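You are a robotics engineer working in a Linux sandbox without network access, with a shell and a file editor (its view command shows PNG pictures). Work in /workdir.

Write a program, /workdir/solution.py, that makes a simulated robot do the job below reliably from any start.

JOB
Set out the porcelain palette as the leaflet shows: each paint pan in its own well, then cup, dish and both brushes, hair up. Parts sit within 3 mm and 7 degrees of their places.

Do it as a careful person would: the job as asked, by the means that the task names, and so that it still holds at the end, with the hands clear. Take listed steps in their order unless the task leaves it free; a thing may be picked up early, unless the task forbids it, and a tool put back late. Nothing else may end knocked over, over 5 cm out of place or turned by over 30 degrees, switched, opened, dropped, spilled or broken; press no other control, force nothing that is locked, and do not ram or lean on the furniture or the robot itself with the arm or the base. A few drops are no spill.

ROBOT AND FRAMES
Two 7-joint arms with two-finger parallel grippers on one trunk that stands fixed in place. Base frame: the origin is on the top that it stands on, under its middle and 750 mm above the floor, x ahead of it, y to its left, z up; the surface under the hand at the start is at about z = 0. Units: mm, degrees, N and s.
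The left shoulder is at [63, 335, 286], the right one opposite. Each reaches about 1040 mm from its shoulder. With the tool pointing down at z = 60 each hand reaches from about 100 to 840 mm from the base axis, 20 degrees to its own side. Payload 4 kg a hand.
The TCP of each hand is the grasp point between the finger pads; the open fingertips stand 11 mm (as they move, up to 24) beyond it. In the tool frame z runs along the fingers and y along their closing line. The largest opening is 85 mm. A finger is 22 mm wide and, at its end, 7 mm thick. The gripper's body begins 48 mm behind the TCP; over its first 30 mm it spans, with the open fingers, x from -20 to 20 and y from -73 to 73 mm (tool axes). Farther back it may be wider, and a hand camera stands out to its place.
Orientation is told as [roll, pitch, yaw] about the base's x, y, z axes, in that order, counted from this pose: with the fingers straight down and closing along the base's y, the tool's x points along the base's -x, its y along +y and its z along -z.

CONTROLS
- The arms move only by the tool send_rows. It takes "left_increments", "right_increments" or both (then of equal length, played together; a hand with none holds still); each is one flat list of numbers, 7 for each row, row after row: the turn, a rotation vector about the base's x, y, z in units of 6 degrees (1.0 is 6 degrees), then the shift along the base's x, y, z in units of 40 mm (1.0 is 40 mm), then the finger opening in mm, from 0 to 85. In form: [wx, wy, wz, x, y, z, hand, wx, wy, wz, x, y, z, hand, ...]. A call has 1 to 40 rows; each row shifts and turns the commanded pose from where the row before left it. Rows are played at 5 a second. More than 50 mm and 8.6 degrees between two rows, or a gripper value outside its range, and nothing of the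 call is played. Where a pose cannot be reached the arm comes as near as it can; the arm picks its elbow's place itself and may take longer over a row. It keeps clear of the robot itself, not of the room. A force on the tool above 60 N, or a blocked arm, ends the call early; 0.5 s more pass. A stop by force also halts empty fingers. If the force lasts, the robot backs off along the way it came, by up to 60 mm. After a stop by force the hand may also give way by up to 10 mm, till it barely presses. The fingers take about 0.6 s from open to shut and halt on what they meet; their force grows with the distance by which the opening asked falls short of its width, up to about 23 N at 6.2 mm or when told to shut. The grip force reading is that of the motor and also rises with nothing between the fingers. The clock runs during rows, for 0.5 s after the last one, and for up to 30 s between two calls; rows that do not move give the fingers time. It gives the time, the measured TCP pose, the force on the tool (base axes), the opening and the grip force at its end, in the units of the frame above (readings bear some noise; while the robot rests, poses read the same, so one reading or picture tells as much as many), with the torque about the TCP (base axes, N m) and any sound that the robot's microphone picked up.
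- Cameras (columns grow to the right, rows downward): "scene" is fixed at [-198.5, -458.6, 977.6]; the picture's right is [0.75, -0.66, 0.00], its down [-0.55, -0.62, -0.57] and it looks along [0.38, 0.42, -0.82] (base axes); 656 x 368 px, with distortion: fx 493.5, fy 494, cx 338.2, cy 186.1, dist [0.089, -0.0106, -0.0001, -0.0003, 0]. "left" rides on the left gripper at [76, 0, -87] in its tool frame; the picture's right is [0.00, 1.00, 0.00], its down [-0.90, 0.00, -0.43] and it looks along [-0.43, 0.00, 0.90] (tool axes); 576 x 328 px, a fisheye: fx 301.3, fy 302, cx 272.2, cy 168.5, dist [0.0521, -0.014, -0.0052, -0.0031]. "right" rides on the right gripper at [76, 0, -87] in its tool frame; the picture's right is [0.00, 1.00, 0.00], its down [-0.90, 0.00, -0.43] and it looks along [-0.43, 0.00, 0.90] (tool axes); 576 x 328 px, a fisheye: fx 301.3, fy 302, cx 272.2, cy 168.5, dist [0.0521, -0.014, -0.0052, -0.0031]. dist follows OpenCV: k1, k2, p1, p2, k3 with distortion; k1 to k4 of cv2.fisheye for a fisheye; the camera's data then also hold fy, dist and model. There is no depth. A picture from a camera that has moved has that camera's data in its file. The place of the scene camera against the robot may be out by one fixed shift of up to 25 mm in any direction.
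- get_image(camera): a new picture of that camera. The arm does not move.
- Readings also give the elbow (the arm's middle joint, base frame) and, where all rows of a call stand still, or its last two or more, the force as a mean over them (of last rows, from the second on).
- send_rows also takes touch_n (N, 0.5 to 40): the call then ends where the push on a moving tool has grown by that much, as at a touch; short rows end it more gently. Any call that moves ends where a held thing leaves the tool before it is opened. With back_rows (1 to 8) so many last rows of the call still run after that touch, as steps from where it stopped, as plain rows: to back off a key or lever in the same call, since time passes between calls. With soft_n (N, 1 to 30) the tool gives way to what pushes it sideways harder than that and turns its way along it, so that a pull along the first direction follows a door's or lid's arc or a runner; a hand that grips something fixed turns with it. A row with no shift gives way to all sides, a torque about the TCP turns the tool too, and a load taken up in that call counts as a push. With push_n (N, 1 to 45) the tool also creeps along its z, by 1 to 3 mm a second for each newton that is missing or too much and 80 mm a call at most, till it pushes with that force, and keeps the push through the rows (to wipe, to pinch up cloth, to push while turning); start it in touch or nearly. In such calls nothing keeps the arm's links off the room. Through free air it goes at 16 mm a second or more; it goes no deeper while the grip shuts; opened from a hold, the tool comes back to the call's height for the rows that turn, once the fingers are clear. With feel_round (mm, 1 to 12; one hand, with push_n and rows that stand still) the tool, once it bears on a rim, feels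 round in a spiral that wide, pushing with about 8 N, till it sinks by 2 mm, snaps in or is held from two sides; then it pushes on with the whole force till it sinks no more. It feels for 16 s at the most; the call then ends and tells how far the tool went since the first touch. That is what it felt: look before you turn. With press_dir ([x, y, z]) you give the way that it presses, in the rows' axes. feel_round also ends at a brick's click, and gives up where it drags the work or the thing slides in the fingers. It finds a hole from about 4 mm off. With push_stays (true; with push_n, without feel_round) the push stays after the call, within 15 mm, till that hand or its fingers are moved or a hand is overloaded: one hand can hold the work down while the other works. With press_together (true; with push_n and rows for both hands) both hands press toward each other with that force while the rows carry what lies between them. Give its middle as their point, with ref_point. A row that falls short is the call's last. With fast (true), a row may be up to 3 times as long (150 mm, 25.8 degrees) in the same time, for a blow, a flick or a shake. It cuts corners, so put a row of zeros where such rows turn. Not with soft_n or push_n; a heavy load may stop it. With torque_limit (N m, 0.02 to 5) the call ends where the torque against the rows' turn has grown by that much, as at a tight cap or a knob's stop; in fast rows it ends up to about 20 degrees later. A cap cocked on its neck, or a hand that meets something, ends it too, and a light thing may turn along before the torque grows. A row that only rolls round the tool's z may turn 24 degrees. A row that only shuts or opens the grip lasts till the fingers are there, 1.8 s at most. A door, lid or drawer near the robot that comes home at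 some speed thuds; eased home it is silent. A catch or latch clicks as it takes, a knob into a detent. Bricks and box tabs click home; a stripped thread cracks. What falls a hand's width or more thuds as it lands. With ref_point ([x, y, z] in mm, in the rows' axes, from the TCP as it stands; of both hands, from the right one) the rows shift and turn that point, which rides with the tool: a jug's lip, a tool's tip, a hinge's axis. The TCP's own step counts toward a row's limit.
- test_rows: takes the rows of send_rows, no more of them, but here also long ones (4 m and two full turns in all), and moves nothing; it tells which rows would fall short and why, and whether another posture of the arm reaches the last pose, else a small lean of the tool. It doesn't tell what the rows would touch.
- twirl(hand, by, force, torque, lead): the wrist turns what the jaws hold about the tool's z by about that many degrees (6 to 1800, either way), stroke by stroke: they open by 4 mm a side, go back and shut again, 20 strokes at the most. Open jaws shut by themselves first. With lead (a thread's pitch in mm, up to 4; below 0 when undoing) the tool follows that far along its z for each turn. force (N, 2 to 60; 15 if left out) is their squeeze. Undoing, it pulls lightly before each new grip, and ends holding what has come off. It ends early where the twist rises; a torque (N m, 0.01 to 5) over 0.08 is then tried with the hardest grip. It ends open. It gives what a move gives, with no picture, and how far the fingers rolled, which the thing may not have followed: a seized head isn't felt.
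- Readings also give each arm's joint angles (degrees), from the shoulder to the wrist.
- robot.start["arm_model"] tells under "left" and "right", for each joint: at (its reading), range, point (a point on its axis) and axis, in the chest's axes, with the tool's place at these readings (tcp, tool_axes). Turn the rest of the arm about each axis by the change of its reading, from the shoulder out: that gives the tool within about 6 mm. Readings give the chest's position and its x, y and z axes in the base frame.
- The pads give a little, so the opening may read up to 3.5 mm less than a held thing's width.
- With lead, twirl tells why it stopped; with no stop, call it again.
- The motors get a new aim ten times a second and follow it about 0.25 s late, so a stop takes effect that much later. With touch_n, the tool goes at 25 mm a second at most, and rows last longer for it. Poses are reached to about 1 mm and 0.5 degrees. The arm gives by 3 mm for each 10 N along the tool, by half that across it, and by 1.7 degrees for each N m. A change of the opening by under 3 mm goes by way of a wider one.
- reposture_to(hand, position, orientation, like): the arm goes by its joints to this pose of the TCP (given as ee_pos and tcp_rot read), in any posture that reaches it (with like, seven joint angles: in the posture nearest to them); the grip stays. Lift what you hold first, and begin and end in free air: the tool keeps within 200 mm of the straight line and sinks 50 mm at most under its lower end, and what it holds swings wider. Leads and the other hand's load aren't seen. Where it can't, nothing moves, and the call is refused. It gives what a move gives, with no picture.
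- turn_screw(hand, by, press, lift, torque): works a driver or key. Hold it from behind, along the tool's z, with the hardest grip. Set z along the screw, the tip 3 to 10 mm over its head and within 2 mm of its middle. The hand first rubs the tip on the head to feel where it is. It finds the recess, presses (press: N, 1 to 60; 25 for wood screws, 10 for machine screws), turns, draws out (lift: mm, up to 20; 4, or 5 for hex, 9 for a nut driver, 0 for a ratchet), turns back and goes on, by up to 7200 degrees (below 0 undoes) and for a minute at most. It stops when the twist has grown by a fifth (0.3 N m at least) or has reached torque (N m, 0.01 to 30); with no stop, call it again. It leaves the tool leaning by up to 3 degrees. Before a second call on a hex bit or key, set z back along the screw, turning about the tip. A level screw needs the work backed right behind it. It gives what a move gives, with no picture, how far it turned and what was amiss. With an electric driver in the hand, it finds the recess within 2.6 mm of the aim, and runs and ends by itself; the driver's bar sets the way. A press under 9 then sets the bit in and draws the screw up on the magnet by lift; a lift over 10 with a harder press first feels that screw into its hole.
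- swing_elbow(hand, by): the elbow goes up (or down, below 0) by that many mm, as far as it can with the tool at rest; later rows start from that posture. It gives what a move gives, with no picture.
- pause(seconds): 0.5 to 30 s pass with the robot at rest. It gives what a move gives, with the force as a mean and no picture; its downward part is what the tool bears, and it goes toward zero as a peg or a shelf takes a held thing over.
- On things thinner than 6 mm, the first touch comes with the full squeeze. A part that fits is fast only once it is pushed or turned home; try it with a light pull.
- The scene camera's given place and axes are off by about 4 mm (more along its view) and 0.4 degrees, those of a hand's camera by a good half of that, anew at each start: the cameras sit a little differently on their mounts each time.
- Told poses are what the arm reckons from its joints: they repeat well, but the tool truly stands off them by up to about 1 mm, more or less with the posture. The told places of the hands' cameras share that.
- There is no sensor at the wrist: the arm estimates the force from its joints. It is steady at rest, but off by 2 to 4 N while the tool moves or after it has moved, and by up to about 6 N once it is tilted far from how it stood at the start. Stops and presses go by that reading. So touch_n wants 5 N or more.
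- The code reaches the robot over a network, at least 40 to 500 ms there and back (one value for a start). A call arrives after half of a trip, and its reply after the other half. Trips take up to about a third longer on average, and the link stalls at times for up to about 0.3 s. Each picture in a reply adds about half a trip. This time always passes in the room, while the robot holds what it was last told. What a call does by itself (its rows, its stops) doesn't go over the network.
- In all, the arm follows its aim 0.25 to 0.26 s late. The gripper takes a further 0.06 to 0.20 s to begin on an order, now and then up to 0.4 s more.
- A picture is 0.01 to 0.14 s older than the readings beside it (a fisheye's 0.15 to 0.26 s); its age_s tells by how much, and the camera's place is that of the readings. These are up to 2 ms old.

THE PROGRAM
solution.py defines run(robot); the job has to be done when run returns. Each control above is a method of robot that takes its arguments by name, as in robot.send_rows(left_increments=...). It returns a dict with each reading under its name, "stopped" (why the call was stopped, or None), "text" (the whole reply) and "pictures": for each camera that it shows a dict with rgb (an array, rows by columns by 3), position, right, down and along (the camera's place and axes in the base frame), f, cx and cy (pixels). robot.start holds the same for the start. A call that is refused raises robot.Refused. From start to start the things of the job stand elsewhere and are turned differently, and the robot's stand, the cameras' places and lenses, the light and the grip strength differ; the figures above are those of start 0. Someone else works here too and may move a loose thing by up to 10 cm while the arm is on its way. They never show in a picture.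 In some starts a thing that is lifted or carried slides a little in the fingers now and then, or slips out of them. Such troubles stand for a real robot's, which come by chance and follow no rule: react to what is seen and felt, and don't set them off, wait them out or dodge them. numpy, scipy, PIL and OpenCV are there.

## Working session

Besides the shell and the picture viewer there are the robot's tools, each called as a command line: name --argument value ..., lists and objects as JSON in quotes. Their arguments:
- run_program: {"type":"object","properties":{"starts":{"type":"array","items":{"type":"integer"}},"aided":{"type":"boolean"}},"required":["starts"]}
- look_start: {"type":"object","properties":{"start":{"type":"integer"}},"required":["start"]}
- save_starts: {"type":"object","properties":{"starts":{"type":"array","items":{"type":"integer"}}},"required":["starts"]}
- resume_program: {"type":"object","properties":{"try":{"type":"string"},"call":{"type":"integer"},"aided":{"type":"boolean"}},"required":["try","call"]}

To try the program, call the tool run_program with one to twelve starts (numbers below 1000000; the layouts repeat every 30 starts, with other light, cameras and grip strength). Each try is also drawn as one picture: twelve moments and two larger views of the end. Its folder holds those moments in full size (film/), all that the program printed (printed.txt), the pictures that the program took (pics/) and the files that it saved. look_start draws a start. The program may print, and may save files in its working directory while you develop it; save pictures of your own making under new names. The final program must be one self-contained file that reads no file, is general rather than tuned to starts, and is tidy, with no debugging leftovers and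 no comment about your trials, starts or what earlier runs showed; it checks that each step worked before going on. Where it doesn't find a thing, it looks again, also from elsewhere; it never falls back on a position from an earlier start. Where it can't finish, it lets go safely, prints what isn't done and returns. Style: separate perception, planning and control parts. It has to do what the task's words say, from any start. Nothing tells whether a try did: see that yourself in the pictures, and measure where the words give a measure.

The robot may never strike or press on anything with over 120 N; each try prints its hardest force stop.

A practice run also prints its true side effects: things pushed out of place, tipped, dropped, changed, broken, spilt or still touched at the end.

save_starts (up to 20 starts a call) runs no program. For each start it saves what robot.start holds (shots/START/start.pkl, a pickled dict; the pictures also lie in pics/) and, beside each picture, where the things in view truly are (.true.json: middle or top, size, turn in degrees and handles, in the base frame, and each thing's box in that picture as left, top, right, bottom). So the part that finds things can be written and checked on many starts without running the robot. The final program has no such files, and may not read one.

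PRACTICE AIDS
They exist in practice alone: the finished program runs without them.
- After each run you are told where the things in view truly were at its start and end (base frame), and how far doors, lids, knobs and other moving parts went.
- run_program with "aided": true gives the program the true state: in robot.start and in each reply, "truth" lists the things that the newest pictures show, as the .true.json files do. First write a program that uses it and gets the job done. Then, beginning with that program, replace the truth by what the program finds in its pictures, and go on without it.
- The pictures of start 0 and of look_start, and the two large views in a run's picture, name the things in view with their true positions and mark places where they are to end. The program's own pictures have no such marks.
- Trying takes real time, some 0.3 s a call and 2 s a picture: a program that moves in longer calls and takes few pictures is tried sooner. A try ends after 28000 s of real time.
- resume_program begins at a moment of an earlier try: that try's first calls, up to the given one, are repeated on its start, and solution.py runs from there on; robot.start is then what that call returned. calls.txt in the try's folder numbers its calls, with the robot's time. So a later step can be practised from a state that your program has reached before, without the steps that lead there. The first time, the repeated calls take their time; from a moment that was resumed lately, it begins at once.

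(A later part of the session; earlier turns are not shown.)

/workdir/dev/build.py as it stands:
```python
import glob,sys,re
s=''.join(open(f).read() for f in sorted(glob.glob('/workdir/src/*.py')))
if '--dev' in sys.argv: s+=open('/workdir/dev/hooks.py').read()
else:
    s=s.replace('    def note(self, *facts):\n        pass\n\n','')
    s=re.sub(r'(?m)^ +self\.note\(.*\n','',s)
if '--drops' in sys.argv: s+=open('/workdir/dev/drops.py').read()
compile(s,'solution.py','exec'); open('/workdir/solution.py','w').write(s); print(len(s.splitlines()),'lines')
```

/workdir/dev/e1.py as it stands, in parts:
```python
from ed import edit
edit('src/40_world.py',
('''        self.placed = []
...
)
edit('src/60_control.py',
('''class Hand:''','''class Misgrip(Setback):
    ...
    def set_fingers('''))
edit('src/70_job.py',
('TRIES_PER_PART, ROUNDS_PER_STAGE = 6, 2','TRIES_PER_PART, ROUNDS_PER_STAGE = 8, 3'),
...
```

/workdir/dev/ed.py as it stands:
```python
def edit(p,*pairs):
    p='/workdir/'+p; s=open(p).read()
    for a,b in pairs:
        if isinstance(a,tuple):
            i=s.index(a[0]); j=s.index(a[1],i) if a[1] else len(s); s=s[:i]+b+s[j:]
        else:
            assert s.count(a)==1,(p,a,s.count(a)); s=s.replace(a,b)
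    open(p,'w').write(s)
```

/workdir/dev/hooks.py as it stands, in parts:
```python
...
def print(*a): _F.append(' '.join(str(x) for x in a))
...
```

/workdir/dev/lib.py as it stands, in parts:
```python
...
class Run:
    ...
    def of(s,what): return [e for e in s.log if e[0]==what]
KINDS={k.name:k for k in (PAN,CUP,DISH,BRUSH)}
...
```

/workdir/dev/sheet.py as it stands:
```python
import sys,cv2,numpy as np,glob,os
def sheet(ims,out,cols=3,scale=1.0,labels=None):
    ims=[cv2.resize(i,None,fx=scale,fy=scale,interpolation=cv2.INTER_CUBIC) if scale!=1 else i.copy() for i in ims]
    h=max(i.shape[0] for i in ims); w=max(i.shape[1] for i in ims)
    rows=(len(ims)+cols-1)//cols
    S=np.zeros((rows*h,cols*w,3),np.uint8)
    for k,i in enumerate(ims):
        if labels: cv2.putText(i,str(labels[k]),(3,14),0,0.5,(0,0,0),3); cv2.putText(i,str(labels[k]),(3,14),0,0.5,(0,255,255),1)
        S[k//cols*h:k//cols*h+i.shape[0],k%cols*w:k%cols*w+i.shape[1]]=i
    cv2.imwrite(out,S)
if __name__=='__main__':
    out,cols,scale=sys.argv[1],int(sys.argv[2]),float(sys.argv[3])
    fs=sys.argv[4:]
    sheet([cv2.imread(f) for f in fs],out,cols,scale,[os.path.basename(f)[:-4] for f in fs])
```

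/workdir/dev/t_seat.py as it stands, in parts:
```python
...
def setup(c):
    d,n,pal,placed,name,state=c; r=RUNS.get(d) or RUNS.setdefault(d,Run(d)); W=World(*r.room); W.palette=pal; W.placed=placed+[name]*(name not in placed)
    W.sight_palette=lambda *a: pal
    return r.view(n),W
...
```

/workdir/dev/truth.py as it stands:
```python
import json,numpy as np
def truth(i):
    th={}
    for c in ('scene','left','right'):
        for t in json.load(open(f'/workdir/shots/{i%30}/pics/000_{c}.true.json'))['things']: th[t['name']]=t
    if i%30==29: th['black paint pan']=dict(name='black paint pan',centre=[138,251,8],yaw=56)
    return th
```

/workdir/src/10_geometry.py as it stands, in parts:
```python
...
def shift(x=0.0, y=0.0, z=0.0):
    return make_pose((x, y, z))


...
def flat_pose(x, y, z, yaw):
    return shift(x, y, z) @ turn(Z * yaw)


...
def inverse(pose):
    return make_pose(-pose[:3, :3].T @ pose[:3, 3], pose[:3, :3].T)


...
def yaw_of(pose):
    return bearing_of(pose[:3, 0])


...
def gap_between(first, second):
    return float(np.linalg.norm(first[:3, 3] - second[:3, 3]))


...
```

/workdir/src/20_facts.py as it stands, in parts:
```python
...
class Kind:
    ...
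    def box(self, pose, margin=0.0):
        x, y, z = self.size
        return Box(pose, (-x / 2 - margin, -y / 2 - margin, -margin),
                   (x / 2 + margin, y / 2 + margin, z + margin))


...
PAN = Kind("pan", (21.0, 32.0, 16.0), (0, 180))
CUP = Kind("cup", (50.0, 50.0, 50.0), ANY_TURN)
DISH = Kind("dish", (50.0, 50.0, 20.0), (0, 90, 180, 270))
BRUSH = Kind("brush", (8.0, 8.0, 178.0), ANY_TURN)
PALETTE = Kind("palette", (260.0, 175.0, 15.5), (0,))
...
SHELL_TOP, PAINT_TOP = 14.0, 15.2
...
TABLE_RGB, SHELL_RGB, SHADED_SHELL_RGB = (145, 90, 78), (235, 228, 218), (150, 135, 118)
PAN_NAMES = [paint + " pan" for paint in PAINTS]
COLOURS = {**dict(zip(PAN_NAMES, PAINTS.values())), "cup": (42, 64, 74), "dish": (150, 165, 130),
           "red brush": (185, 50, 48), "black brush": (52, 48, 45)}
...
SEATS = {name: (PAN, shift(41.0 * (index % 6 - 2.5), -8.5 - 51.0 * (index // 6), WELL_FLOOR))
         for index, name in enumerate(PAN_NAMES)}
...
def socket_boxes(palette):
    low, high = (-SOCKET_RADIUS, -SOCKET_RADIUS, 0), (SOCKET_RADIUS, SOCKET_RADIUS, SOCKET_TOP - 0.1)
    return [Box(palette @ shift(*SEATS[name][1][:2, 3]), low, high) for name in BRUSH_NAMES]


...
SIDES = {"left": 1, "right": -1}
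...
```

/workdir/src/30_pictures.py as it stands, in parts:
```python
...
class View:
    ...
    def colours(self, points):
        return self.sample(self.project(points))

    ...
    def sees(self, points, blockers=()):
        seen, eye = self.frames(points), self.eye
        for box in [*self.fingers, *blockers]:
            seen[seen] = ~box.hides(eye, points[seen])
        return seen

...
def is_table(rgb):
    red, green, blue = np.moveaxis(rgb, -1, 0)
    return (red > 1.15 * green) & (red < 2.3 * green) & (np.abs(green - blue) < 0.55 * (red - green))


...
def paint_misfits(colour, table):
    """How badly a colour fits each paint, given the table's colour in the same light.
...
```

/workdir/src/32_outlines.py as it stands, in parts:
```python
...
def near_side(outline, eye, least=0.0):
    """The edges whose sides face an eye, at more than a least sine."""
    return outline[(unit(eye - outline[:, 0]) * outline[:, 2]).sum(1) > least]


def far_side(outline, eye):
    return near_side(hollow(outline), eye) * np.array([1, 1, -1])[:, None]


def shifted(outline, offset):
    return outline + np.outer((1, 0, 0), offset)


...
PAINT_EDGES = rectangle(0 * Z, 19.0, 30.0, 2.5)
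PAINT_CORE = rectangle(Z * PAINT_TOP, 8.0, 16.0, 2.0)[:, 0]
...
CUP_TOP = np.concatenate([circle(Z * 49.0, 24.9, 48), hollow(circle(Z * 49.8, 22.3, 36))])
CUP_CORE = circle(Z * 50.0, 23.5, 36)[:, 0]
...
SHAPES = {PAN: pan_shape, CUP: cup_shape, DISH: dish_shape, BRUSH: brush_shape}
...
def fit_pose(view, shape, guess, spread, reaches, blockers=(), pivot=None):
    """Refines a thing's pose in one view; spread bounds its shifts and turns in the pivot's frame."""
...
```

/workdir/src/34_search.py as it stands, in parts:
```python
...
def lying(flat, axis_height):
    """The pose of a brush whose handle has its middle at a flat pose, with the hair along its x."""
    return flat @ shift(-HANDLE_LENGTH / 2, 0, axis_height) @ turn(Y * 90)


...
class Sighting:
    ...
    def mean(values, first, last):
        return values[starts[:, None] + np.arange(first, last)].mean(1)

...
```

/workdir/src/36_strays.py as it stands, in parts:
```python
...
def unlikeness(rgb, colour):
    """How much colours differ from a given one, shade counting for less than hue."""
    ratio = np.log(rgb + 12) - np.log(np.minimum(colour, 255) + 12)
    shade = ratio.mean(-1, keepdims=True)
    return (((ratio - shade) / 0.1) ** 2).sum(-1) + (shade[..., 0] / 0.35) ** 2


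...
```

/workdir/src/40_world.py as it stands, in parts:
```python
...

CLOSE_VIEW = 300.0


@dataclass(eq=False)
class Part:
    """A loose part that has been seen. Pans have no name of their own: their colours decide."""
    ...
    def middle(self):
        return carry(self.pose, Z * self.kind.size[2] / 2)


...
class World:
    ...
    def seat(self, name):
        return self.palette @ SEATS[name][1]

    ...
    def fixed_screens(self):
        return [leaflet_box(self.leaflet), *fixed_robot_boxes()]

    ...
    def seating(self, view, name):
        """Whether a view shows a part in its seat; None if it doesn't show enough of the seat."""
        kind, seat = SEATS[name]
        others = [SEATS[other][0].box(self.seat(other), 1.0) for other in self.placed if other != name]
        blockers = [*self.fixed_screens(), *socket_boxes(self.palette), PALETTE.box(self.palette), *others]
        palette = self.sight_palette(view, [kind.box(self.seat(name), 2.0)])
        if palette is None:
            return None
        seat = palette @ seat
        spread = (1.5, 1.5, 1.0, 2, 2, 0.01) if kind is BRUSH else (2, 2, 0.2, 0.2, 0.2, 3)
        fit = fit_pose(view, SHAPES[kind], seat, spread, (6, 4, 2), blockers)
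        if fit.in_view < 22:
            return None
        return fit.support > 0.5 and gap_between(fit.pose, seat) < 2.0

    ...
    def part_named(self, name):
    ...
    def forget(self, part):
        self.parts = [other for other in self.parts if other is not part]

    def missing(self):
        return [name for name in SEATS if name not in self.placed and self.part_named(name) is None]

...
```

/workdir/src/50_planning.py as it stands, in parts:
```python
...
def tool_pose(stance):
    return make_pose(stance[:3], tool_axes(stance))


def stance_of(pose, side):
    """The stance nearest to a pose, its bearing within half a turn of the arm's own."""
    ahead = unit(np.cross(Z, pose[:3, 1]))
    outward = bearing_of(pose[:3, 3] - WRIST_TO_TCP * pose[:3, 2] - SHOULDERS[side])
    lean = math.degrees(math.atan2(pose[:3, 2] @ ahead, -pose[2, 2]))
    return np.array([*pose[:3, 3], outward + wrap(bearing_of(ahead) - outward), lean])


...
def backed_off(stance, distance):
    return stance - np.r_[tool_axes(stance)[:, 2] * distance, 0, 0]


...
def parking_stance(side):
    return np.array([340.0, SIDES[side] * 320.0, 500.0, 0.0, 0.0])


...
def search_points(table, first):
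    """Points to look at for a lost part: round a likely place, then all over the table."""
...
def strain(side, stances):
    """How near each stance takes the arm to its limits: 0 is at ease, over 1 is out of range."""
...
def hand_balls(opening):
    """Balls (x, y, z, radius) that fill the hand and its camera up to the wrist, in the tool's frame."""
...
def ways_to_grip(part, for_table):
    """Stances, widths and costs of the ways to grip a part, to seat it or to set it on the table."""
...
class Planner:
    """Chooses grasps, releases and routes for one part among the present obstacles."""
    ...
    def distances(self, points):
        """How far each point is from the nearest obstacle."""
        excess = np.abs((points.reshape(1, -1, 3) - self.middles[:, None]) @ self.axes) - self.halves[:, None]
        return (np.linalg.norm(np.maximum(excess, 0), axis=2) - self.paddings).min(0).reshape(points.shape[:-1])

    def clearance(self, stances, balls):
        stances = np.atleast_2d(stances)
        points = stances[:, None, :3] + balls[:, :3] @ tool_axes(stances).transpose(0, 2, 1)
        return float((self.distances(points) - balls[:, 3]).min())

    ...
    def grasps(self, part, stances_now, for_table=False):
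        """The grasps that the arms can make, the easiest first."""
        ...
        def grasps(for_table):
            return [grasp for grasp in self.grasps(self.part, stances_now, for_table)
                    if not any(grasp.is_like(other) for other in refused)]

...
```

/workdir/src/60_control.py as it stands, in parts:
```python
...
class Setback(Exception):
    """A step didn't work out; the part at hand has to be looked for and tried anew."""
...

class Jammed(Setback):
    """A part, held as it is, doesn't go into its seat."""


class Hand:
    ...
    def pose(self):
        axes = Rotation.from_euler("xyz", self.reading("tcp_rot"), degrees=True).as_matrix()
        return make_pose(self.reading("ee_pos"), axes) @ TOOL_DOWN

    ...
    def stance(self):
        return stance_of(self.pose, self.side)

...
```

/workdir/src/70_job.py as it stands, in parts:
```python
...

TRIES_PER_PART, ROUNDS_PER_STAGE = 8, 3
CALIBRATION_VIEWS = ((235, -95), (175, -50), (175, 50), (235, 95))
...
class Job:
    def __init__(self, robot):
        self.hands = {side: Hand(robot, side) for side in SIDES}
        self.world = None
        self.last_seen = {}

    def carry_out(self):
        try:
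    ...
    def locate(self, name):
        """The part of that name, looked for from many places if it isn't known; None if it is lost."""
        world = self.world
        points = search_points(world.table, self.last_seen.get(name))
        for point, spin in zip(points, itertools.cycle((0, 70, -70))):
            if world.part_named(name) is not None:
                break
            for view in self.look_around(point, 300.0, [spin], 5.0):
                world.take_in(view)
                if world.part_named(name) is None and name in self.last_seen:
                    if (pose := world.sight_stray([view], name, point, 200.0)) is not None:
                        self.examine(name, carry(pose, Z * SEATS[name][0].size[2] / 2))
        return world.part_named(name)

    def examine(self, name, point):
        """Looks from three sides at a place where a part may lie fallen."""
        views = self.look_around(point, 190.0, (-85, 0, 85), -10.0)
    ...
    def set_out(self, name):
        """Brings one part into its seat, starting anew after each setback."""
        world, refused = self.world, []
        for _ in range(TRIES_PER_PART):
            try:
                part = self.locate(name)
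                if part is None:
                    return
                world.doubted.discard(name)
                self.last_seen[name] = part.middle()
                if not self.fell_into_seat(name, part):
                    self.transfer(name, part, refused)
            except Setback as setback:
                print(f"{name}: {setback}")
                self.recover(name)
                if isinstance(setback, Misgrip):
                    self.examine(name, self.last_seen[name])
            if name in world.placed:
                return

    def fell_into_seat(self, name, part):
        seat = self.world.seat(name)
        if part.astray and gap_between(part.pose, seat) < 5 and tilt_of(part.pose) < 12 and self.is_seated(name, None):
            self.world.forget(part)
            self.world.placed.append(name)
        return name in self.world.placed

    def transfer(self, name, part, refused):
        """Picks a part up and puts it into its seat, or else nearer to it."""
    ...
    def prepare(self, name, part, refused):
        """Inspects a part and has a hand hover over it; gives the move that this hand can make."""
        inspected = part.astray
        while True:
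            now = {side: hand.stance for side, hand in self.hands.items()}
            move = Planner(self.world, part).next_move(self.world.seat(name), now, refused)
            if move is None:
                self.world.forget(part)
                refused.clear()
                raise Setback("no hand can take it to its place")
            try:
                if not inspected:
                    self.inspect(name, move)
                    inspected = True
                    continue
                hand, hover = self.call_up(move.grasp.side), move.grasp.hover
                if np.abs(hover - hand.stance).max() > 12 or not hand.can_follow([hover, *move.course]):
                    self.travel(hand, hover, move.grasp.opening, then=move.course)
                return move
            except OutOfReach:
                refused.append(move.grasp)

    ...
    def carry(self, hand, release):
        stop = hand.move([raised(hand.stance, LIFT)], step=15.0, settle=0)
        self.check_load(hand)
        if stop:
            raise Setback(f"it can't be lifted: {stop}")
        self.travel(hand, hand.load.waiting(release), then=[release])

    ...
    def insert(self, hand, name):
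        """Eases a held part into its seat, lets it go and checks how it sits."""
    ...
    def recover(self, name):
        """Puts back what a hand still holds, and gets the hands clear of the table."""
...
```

View /workdir/view/a.png

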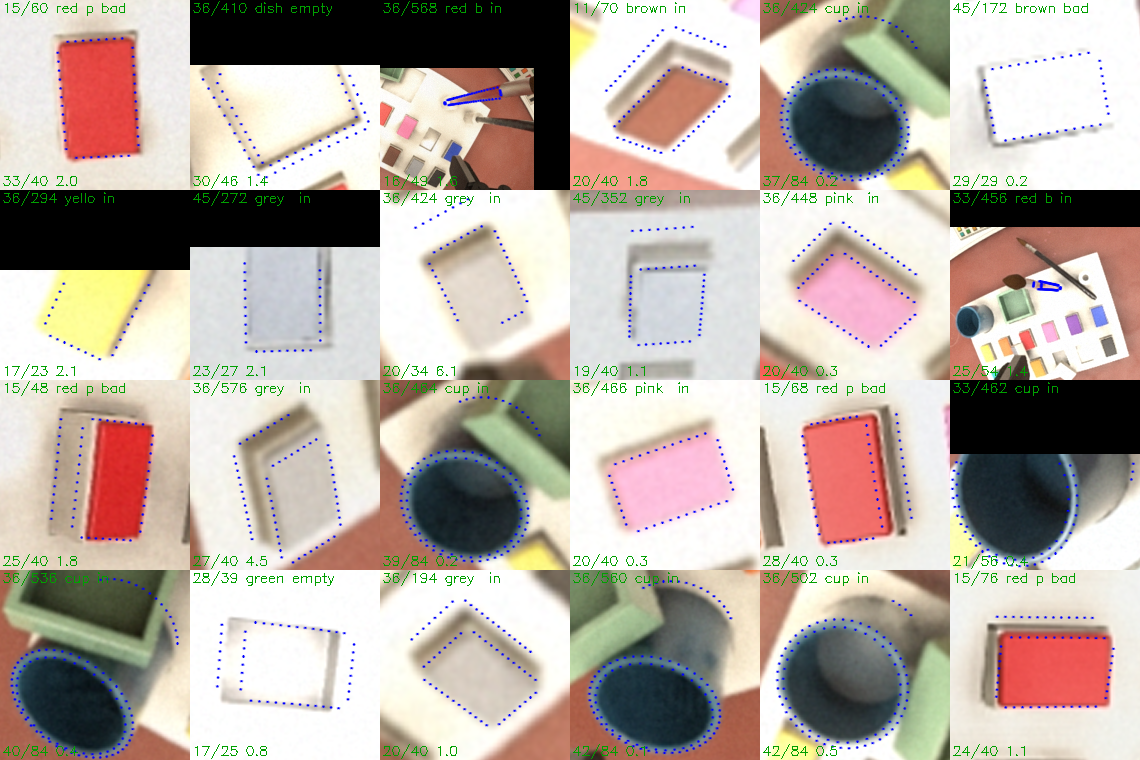

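```bash
cd /workdir && cat > dev/t_x.py <<'E'
from t_seat import *
def paint_shape(eye):
    return [(np.concatenate([shifted(far_side(PAINT_EDGES, eye), Z * PAINT_TOP),shifted(near_side(PAINT_EDGES, eye), Z * SHELL_TOP)]), PAINT_CORE)]
def rim_shape(eye): return [(CUP_TOP[:48],CUP_CORE)]
def feat(c):
    v,W=setup(c); name=c[4]; kind=SEATS[name][0]; seat=W.seat(name)
    others = [SEATS[other][0].box(W.seat(other), 1.0) for other in W.placed if other != name]
    blockers = [*W.fixed_screens(), *socket_boxes(W.palette), PALETTE.box(W.palette), *others]
    out=[]
    for sh in (SHAPES[kind],{PAN:paint_shape,CUP:rim_shape}.get(kind,SHAPES[kind])):
        spread = (1.5, 1.5, 1.0, 2, 2, 0.01) if kind is BRUSH else (2, 2, 0.2, 0.2, 0.2, 3)
        f=fit_pose(v,sh,seat,spread,(6,4,2),blockers); out+=[f.support,f.in_view,gap_between(f.pose,seat)]
    core=carry(seat,SHAPES[kind](carry(inverse(seat),v.eye))[0][1]); col=np.median(v.colours(core),0)
    table=np.median(v.rgb[::4,::4][is_table(v.rgb[::4,::4])],0)
    light = table[0] / TABLE_RGB[0] * np.sqrt(table / TABLE_RGB * TABLE_RGB[0] / table[0])
    white=min(unlikeness(col,light*s) for s in (SHELL_RGB,SHADED_SHELL_RGB))
    mis=paint_misfits(col,table)[PAN_NAMES.index(name)] if kind is PAN else 0
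    return out+[unlikeness(col,light*COLOURS[name]),white,mis,v.sees(core,blockers).mean()]
from multiprocessing import Pool
F=np.array(Pool(2).map(feat,C,20)); pickle.dump((C,F),open('/tmp/f.pkl','wb'))
for k in ('pan','cup','dish','brush'):
    for s in ('in','bad','empty'):
        m=np.array([SEATS[c[4]][0].name==k and c[5]==s for c in C])&(F[:,1]>=22)
        if m.any():
            print(k,s,m.sum())
            for q in (1,5,50,95,99): print('   ',q,np.nanpercentile(F[m],q,axis=0))
E
python3 dev/t_x.py 2>&1 | grep -v Warn
```

```text
pan in 1013
    1 [ 0.5  24.12  0.05  0.45 24.    0.07  0.02  0.44  0.    0.67]
    5 [ 0.62 31.    0.11  0.5  31.    0.13  0.07  1.27  0.    1.  ]
    50 [ 1.   40.    0.37  0.9  40.    0.55  1.36 22.57  0.    1.  ]
    95 [ 1.   40.    0.87  1.   40.    1.96 11.46 68.16  0.    1.  ]
    99 [ 1.   40.    1.78  1.   40.    2.43 22.37 99.62  0.35  1.  ]
pan bad 101
    1 [ 0.23 22.    0.24  0.39 20.    0.09  0.26  0.    0.    0.83]
    5 [ 0.28 24.    0.63  0.42 22.    0.21  0.54  0.    0.    1.  ]
    50 [ 0.5  40.    3.62  0.62 40.    0.93 33.16  0.11  0.41  1.  ]
    95 [ 0.91 40.    7.58  1.   40.    4.02 37.08 79.39  0.87  1.  ]
    99 [ 1.   40.    8.44  1.   40.    6.28 44.12 93.4   1.73  1.  ]
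pan empty 452
    1 [ 0.1  23.    0.85  0.07 16.53  0.44  0.3   0.    0.    0.92]
    5 [ 0.22 24.    1.58  0.18 24.    1.26  0.49  0.02  0.    1.  ]
    50 [ 0.55 40.    5.28  0.5  40.    4.98 30.63  0.32  0.68  1.  ]
    95 [ 0.92 40.    8.12  0.85 40.    8.64 74.35  0.98  2.17  1.  ]
    99 [ 1.   40.    9.37  1.   40.   10.04 85.76  1.25  2.48  1.  ]
cup in 116
    1 [ 0.34 32.05  0.07  0.19 18.6   0.08  1.46  0.74  0.    0.37]
    5 [ 0.42 50.75  0.12  0.35 28.75  0.23  2.46  1.33  0.    0.6 ]
    50 [ 0.62 84.    0.51  0.67 48.    0.66  9.2   4.36  0.    1.  ]
    95 [ 0.81 84.    1.17  0.9  48.    1.42 15.36 12.2   0.    1.  ]
    99 [ 0.84 84.    1.53  0.98 48.    2.95 17.87 15.52  0.    1.  ]
cup bad 7
    1 [ 0.06 57.68  0.47  0.05 32.02  0.6   1.37  1.33  0.    0.66]
    5 [ 0.07 64.4   0.48  0.06 36.1   0.61  1.61  2.58  0.    0.75]
    50 [ 0.35 84.    1.69  0.35 48.    1.82  5.56  8.14  0.    1.  ]
    95 [ 0.45 84.    3.    0.45 48.    2.46 45.69 16.12  0.    1.  ]
    99 [ 0.46 84.    3.11  0.47 48.    2.6  52.56 16.83  0.    1.  ]
cup empty 49
    1 [ 0.02 27.84  0.44  0.01 16.44  0.1  21.47  0.    0.    0.6 ]
    5 [ 0.04 34.8   0.51  0.03 20.    0.42 22.03  0.    0.    0.67]
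    50 [ 0.1  77.    1.35  0.11 44.    1.58 27.33  0.23  0.    1.  ]
    95 [ 0.2  84.    3.81  0.23 48.    3.38 68.13 11.05  0.    1.  ]
    99 [ 0.27 84.    4.36  0.27 48.    3.66 69.75 11.92  0.    1.  ]
dish in 41
    1 [ 0.61 69.8   0.19  0.61 69.8   0.19  0.32  0.01  0.    0.76]
    5 [ 0.63 72.    0.27  0.63 72.    0.27  0.4   0.05  0.    0.88]
    50 [ 0.8  90.    0.53  0.8  90.    0.53  1.17  0.81  0.    1.  ]
    95 [ 0.94 92.    1.05  0.94 92.    1.05  2.78  2.41  0.    1.  ]
    99 [ 0.94 92.    1.45  0.94 92.    1.45  3.15  3.15  0.    1.  ]
dish empty 108
    1 [ 0.12 24.    0.3   0.12 24.    0.3   1.19  0.    0.    0.44]
    5 [ 0.14 32.7   0.59  0.14 32.7   0.59  1.39  0.    0.    0.64]
    50 [ 0.34 77.    2.52  0.34 77.    2.52  2.65  0.1   0.    1.  ]
    95 [ 0.65 92.    5.72  0.65 92.    5.72  4.04  0.82  0.    1.  ]
    99 [ 0.7  92.    6.13  0.7  92.    6.13  4.41  1.13  0.    1.  ]
brush in 24
    1 [ 0.36 41.38  0.38  0.36 41.38  0.38 17.44  0.3   0.    0.73]
    5 [ 0.47 46.15  0.43  0.47 46.15  0.43 19.36  0.41  0.    0.77]
    50 [ 0.9  54.    0.79  0.9  54.    0.79 44.4   3.74  0.    0.79]
    95 [ 0.98 54.85  1.59  0.98 54.85  1.59 74.74 17.91  0.    0.79]
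    99 [ 1.   55.    2.17  1.   55.    2.17 76.7  19.85  0.    0.79]
brush empty 53
    1 [ 0.02 23.    0.02  0.02 23.    0.02 26.22  0.    0.    0.4 ]
    5 [ 0.04 25.8   0.06  0.04 25.8   0.06 28.93  0.01  0.    0.49]
    50 [ 0.13 49.    0.39  0.13 49.    0.39 81.84  0.69  0.    0.79]
    95 [ 0.26 54.    0.99  0.26 54.    0.99 95.92 10.37  0.    0.79]
    99 [  0.42  54.96   2.46   0.42  54.96   2.46 106.09  12.65   0.     0.79]
```

```bash
cd /workdir && cat > dev/t_reach.py <<'E'
from lib import *
W=World((np.array([0,-700.]),np.array([730,700.])),shift(540,0),flat_pose(2000,2000,0,0))
now={s:parking_stance(s) for s in SIDES}; K=KINDS[sys.argv[1]] if len(sys.argv)>1 else PAN
def one(xy):
    n=0
    for yaw in range(0,90 if K is not BRUSH else 360,15 if K is not BRUSH else 60):
        f=flat_pose(*xy,0,yaw); p=Part(K,f if K is not BRUSH else lying(f,4),'x',100); P=Planner(W,p)
        if P.distances(np.array([[*xy,30.]]))[0]<5: return '#'
        n+=bool(P.grasps(p,now,True))
    return '.' if n==6 else str(n)
if __name__=='__main__':
    from multiprocessing import Pool
    xs=range(40,281,20); ys=range(0,581,20)
    R=Pool(2).map(one,[(x,y) for x in xs for y in ys]); occ=np.zeros((len(xs),len(ys)),int)
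    for st in range(30):
        for n,t in truth(st).items():
            i,j=round((t['centre'][0]-40)/20),round(abs(t['centre'][1])/20)
            if 0<=i<len(xs) and j<len(ys) and 'palette' not in n: occ[i,j]+=1
    for i,x in list(enumerate(xs))[::-1]: print(f'{x:4}',' '.join(R[i*len(ys):(i+1)*len(ys)]),' | ',''.join(str(o) if o else '.' for o in occ[i]))
    print('    ',''.join(f'{y:<10}' for y in ys[::5]))
E
time python3 dev/t_reach.py; grep -h MOVED runs/01[02]_start*/log.txt | cut -c1-120; grep -A12 "^dish [0-9]" runs/013_start45/log.txt | head -8 | cut -c1-150
```

```text
 280 . . . . . . . . . . . . . . . . . . . . . . . . . . . . . .  |  .11..13.1211.4.11.1...11......
 260 . . . . . . . . . . . . . . . . . . . . . . . . . . . . . .  |  1....11.1.1111112.11.2.2......
 240 . . . . . . . . . . . . . . . . . . . . . . . . . . . . . .  |  1...1.2411..141.1.1.1....1....
 220 . . . . . . . . . . . . . . . . . . . . . . . . . . . . . .  |  .231311.14..11221111.212......
 200 . . . . . . . . . . . . . . . . . . . . . . . . . . . . . .  |  .121223221321.1...2.1...1.....
 180 . . . . . . . . . . . . . . . . . . . . . . . . . . . . . .  |  .3122.2.2..3111......112......
 160 . . . . . . . . . . . . . . . . . . . . . . . . . . . . . .  |  .421..21131........1...1......
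 140 . . . . . . . . . . . . . . . . . . . . . . . . . . . . . .  |  .1.1.11.211..11.11....1...1...
 120 . . . . . . . . . . . . . . 5 2 0 0 2 4 . . . . . . . . . .  |  .22..112.12221......1.........
 100 . . . . . . . . . . . . . . 1 # # # # 2 . . . . . . . . . .  |  11.11........1................
  80 3 5 . . . . . . . . . . . 3 # # # # # # 3 . . . . . . . . .  |  ............1........1........
  60 # # 2 . . . . . . . . . 5 3 # # # # # # 3 . . . . . . . . .  |  .............1................
  40 # # # 2 . . . . . . . . . 3 # # # # # # 3 . . . . . . . . .  |  ..............................
     0         100       200       300       400       500       
   MOVED pic 52 ochre paint pan [381.0, -158.0, 8.0] -172.0 -> [447.0, -144.0, 8.0] -167.0 0
dish 3338.2
dish: no hand can take it to its place
dish: no hand can take it to its place
dish: no hand can take it to its place
dish: no hand can take it to its place
dish: no hand can take it to its place
dish: no hand can take it to its place
dish: no hand can take it to its place
real	2m19.823s
user	4m21.649s
sys	0m0.146s
```

```bash
cd /workdir && sed -n '/^orange pan [0-9]/,+14p' runs/013_start45/log.txt | head -24 | cut -c1-200; cat > dev/t_x.py <<'E'
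from lib import *
def world_at(r,e):
    W=World(*r.room); W.palette=e[5]; W.placed=list(e[6]); W.parts=[Part(KINDS[k],p,n,100,t,m,a) for k,p,n,m,t,a in e[7]]; W.rest=e[8]; return W
if __name__=='__main__':
    r=Run('013_start45'); S=r.of('stray'); now={s:parking_stance(s) for s in SIDES}
    W=world_at(r,S[0]); print([(p.kind.name,p.pose[:2,3].round().tolist()) for p in W.parts])
    p=W.part_named('orange pan'); print(p.pose[:3,3],yaw_of(p.pose)); P=Planner(W,p)
    for ft in (False,True): print([(g.side,g.stance.round().tolist(),round(strain(g.side,g.stance)[0],2)) for g in P.grasps(p,now,ft)])
    for st,w,c in ways_to_grip(p,True):
        if abs(st[4])>=30: print(st.round(),[round(float(strain(s,stance_of(tool_pose(st),s))[0]),2) for s in SIDES],round(P.clearance([backed_off(st,d) for d in (0,8,20,40,70)],hand_balls(w+9)),1))
    W=world_at(r,S[-2]); print(S[-2][1],[(p.kind.name,p.pose[:3,3].round().tolist(),p.astray) for p in W.parts],W.palette[:3,3],yaw_of(W.palette))
E
python3 dev/t_x.py
```

```text
orange pan 153.3
   pick left [138.87 436.8   28.78  72.35 -30.  ] 43.0 pic 24 j3 42.2
orange pan: the fingers closed to 0.0 mm
   MOVED pic 25 orange paint pan [137.0, 431.0, 8.0] -17.0 -> [133.0, 339.0, 8.0] -12.0 0
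   stray pics [25, 26, 27] False share 0.0 true ([133.0, 339.0, 8.0], 0)
   cannot follow right [ 340. -320.  500.    0.   -0.] to [311. 200. 108.  90. -20.] 11 [  5.  -2.   3.  73.   0. 110.  -2.] right hand would fall short: row 13, 14, 15 (row 13: the arm would meet the
   cannot follow right [ 340. -320.  500.    0.   -0.] to [311. 200. 108.  90. -20.] 12 [  5.  -2.   3.  73.   0. 110.  -2.] right hand would fall short: row 13, 14, 15 (row 13: the arm would meet the
   cannot follow right [ 340. -320.  500.    0.   -0.] to [311. 200. 108.  90. -20.] 12 [  5.  -2.   3.  73.   0. 110.  -2.] right hand would fall short: row 14, 15, 16 (row 14: the arm would meet the
orange pan: no hand can take it to its place
orange pan: it isn't where it was seen
   cannot follow right [ 340. -320.  500.    0.   -0.] to [311. 200. 108.  90. -20.] 11 [  5.  -2.   3.  73.   0. 110.  -2.] right hand would fall short: row 13, 14, 15 (row 13: the arm would meet the
   cannot follow right [ 340. -320.  500.    0.   -0.] to [311. 200. 108.  90. -20.] 12 [  5.  -2.   3.  73.   0. 110.  -2.] right hand would fall short: row 13, 14, 15 (row 13: the arm would meet the
   cannot follow right [ 340. -320.  500.    0.   -0.] to [311. 200. 108.  90. -20.] 12 [  5.  -2.   3.  73.   0. 110.  -2.] right hand would fall short: row 14, 15, 16 (row 14: the arm would meet the
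orange pan: no hand can take it to its place
   cannot follow right [ 340. -320.  500.    0.   -0.] to [311. 200. 108.  90. -20.] 11 [  5.  -2.   3.  73.   0. 110.  -2.] right hand would fall short: row 13, 14, 15 (row 13: the arm would meet the
orange pan 1547.5
   cannot follow right [339. 145. 212.  60.  -0.] to [310. 199. 108.  90. -20.] 11 [58. 37. -3. 72.  2. 72. -1.] right hand would fall short: row 7, 8, 9 (row 7: the arm would meet the robot's body; s
   cannot follow right [339. 145. 212.  60.  -0.] to [310. 199. 108.  90. -20.] 12 [58. 37. -3. 72.  2. 72. -1.] right hand would fall short: row 3, 4, 5, 6, 7, 8, 9, 10, 11, 12, 13, 14, 15, 16, 17, 1
   cannot follow right [339. 145. 212.  60.  -0.] to [310. 199. 108.  90. -20.] 12 [58. 37. -3. 72.  2. 72. -1.] right hand would fall short: row 9, 10, 11 (row 9: the arm would meet the robot's body;
   cannot follow right [ 341. -320.  500.    0.   -0.] to [310. 199. 108.  90. -20.] 11 [ 25.  -3.  22.  74.   1. 109.  -3.] right hand would fall short: row 13, 14, 15 (row 13: the arm would meet the
   cannot follow right [ 341. -320.  500.    0.   -0.] to [310. 199. 108.  90. -20.] 12 [ 25.  -3.  22.  74.   1. 109.  -3.] right hand would fall short: row 13, 14, 15 (row 13: the arm would meet the
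   cannot follow right [ 341. -320.  500.    0.   -0.] to [310. 199. 108.  90. -20.] 12 [ 25.  -3.  22.  74.   1. 109.  -3.] right hand would fall short: row 14, 15, 16 (row 14: the arm would meet the
orange pan: no hand can take it to its place
   cannot follow right [ 341. -320.  500.    0.   -0.] to [310. 199. 108.  90. -20.] 11 [ 25.  -3.  22.  74.   1. 109.  -3.] right hand would fall short: row 13, 14, 15 (row 13: the arm would meet the
[('dish', [361.0, 360.0]), ('cup', [229.0, 368.0]), ('pan', [284.0, 468.0]), ('pan', [178.0, 261.0]), ('pan', [398.0, 281.0]), ('pan', [140.0, 520.0]), ('pan', [137.0, 431.0]), ('pan', [451.0, 219.0]), ('pan', [173.0, -20.0]), ('pan', [186.0, 160.0]), ('pan', [390.0, -55.0]), ('brush', [283.0, -288.0]), ('brush', [292.0, -240.0]), ('pan', [196.0, -196.0]), ('pan', [121.0, 20.0]), ('pan', [132.0, 339.0])]
[132.42 339.43   0.  ] 167.8330809092165
[('right', [136.0, 339.0, 33.0, -12.0, -20.0], np.float64(0.42))]
[('right', [136.0, 339.0, 28.0, -12.0, -20.0], np.float64(0.42)), ('right', [137.0, 338.0, 28.0, -12.0, -25.0], np.float64(0.44))]
[138. 338.  28. 168.  30.] [1.54, 0.48] -30.2
[127. 341.  28. 168. -30.] [3.88, 0.91] -78.5
[139. 338.  28. 168.  35.] [1.54, 0.52] -18.6
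[125. 341.  28. 168. -35.] [3.47, 1.02] -76.6
[141. 338.  27. 168.  40.] [1.55, 0.59] -6.7
[124. 341.  27. 168. -40.] [3.06, 1.14] -72.6
[144. 337.  26. 168.  50.] [1.56, 0.74] -10.8
[134. 345.  29. 258.  30.] [2.11, 2.58] -19.5
[131. 334.  29. 258. -30.] [2.88, 1.52] -43.1
[134. 347.  28. 258.  35.] [1.71, 2.9] -16.7
[131. 332.  28. 258. -35.] [2.5, 1.51] -40.2
[134. 349.  28. 258.  40.] [1.36, 3.21] -11.8
[130. 330.  28. 258. -40.] [2.11, 1.5] -39.7
[135. 352.  26. 258.  50.] [1.4, 3.78] -5.4
[127. 341.  28. 348.  30.] [3.88, 0.91] -78.5
[138. 338.  28. 348. -30.] [1.54, 0.48] 0.0
[125. 341.  28. 348.  35.] [3.47, 1.02] -76.6
[139. 338.  28. 348. -35.] [1.13, 0.52] -3.1
[124. 341.  27. 348.  40.] [3.06, 1.14] -72.9
[141. 338.  27. 348. -40.] [0.72, 0.59] -3.2
[121. 342.  26. 348.  50.] [2.34, 1.39] -72.4
[131. 334.  29. 438.  30.] [2.88, 0.0] -43.1
[134. 345.  29. 438. -30.] [2.11, 2.58] -17.6
[131. 332.  28. 438.  35.] [2.5, 0.0] -40.2
[134. 347.  28. 438. -35.] [1.71, 2.9] -13.7
[130. 330.  28. 438.  40.] [2.11, 0.0] -39.7
[134. 349.  28. 438. -40.] [1.32, 3.21] -9.9
[130. 327.  26. 438.  50.] [1.38, 1.21] -37.3
[445, 446, 447] [('dish', [360.0, 360.0, -0.0], False), ('cup', [229.0, 368.0, -0.0], False), ('brush', [282.0, -291.0, 20.0], False), ('brush', [291.0, -243.0, 20.0], False), ('cup', [347.0, 395.0, 0.0], False), ('pan', [133.0, 338.0, 0.0], False), ('cup', [341.0, 333.0, 0.0], False)] [318.93 109.76   0.  ] -89.85750914269123
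```

```bash
cd /workdir && python3 - <<'E'
import sys; sys.path.insert(0,'dev')
from ed import edit
edit('src/40_world.py',
("CLOSE_VIEW = 300.0\n","CLOSE_VIEW = 300.0\nSEATED_SUPPORT = {PAN: 0.45, CUP: 0.33, DISH: 0.55, BRUSH: 0.4}  # the share of its edges that a seated part shows\n"),
("return fit.support > 0.5 and gap_between(fit.pose, seat) < 2.0","return fit.support > SEATED_SUPPORT[kind] and gap_between(fit.pose, seat) < 2.2"),
("    def missing(self):",'''    def forget_doubles(self):
        """Drops the sightings that are left over once each name has its part."""
        named = [self.part_named(name) for name in SEATS if name not in self.placed]
        self.parts = [part for part in self.parts if part in named]

    def missing(self):'''))
edit('src/60_control.py',
('''class Jammed(Setback):''','''class Stuck(Setback):
    """No hand can take a part from where it is."""


class Jammed(Setback):'''))
edit('src/70_job.py',
("TRIES_PER_PART, ROUNDS_PER_STAGE = 8, 3","TRIES_PER_PART, LIKE_SETBACKS, ROUNDS_PER_STAGE = 8, 3, 3"),
("        self.last_seen = {}\n","        self.last_seen = {}\n        self.lost = set()\n"),
("""        points = search_points(world.table, self.last_seen.get(name))
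""","""        points = [] if name in self.lost else search_points(world.table, self.last_seen.get(name))
"""),
("""                        self.examine(name, carry(pose, Z * SEATS[name][0].size[2] / 2))
        return world.part_named(name)
""","""                        self.examine(name, carry(pose, Z * SEATS[name][0].size[2] / 2))
        part = world.part_named(name)
        self.lost = self.lost | {name} if part is None else self.lost - {name}
        return part
"""),
(("        world, refused = self.world, []\n","    def fell_into_seat"),'''        world, refused, setbacks = self.world, [], []
        for _ in range(TRIES_PER_PART):
            try:
                part = self.locate(name)
                if part is None:
                    return
                world.doubted.discard(name)
                self.last_seen[name] = part.middle()
                if not self.fell_into_seat(name, part):
                    self.transfer(name, part, refused)
            except Setback as setback:
                print(f"{name}: {setback}")
                self.recover(name)
                setbacks.append(type(setback))
                if max(setbacks.count(Stuck), setbacks.count(Jammed)) == LIKE_SETBACKS:
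                    return
                if isinstance(setback, (Misgrip, Stuck)):
                    self.examine(name, self.last_seen[name])
                    world.forget_doubles()
            if name in world.placed:
                return

'''),
("""                self.world.forget(part)
                refused.clear()
                raise Setback("no hand can take it to its place")""","""                refused.clear()
                raise Stuck("no hand can take it to its place")"""),
)
E
python3 dev/build.py --dev
```

```text
2306 lines
```

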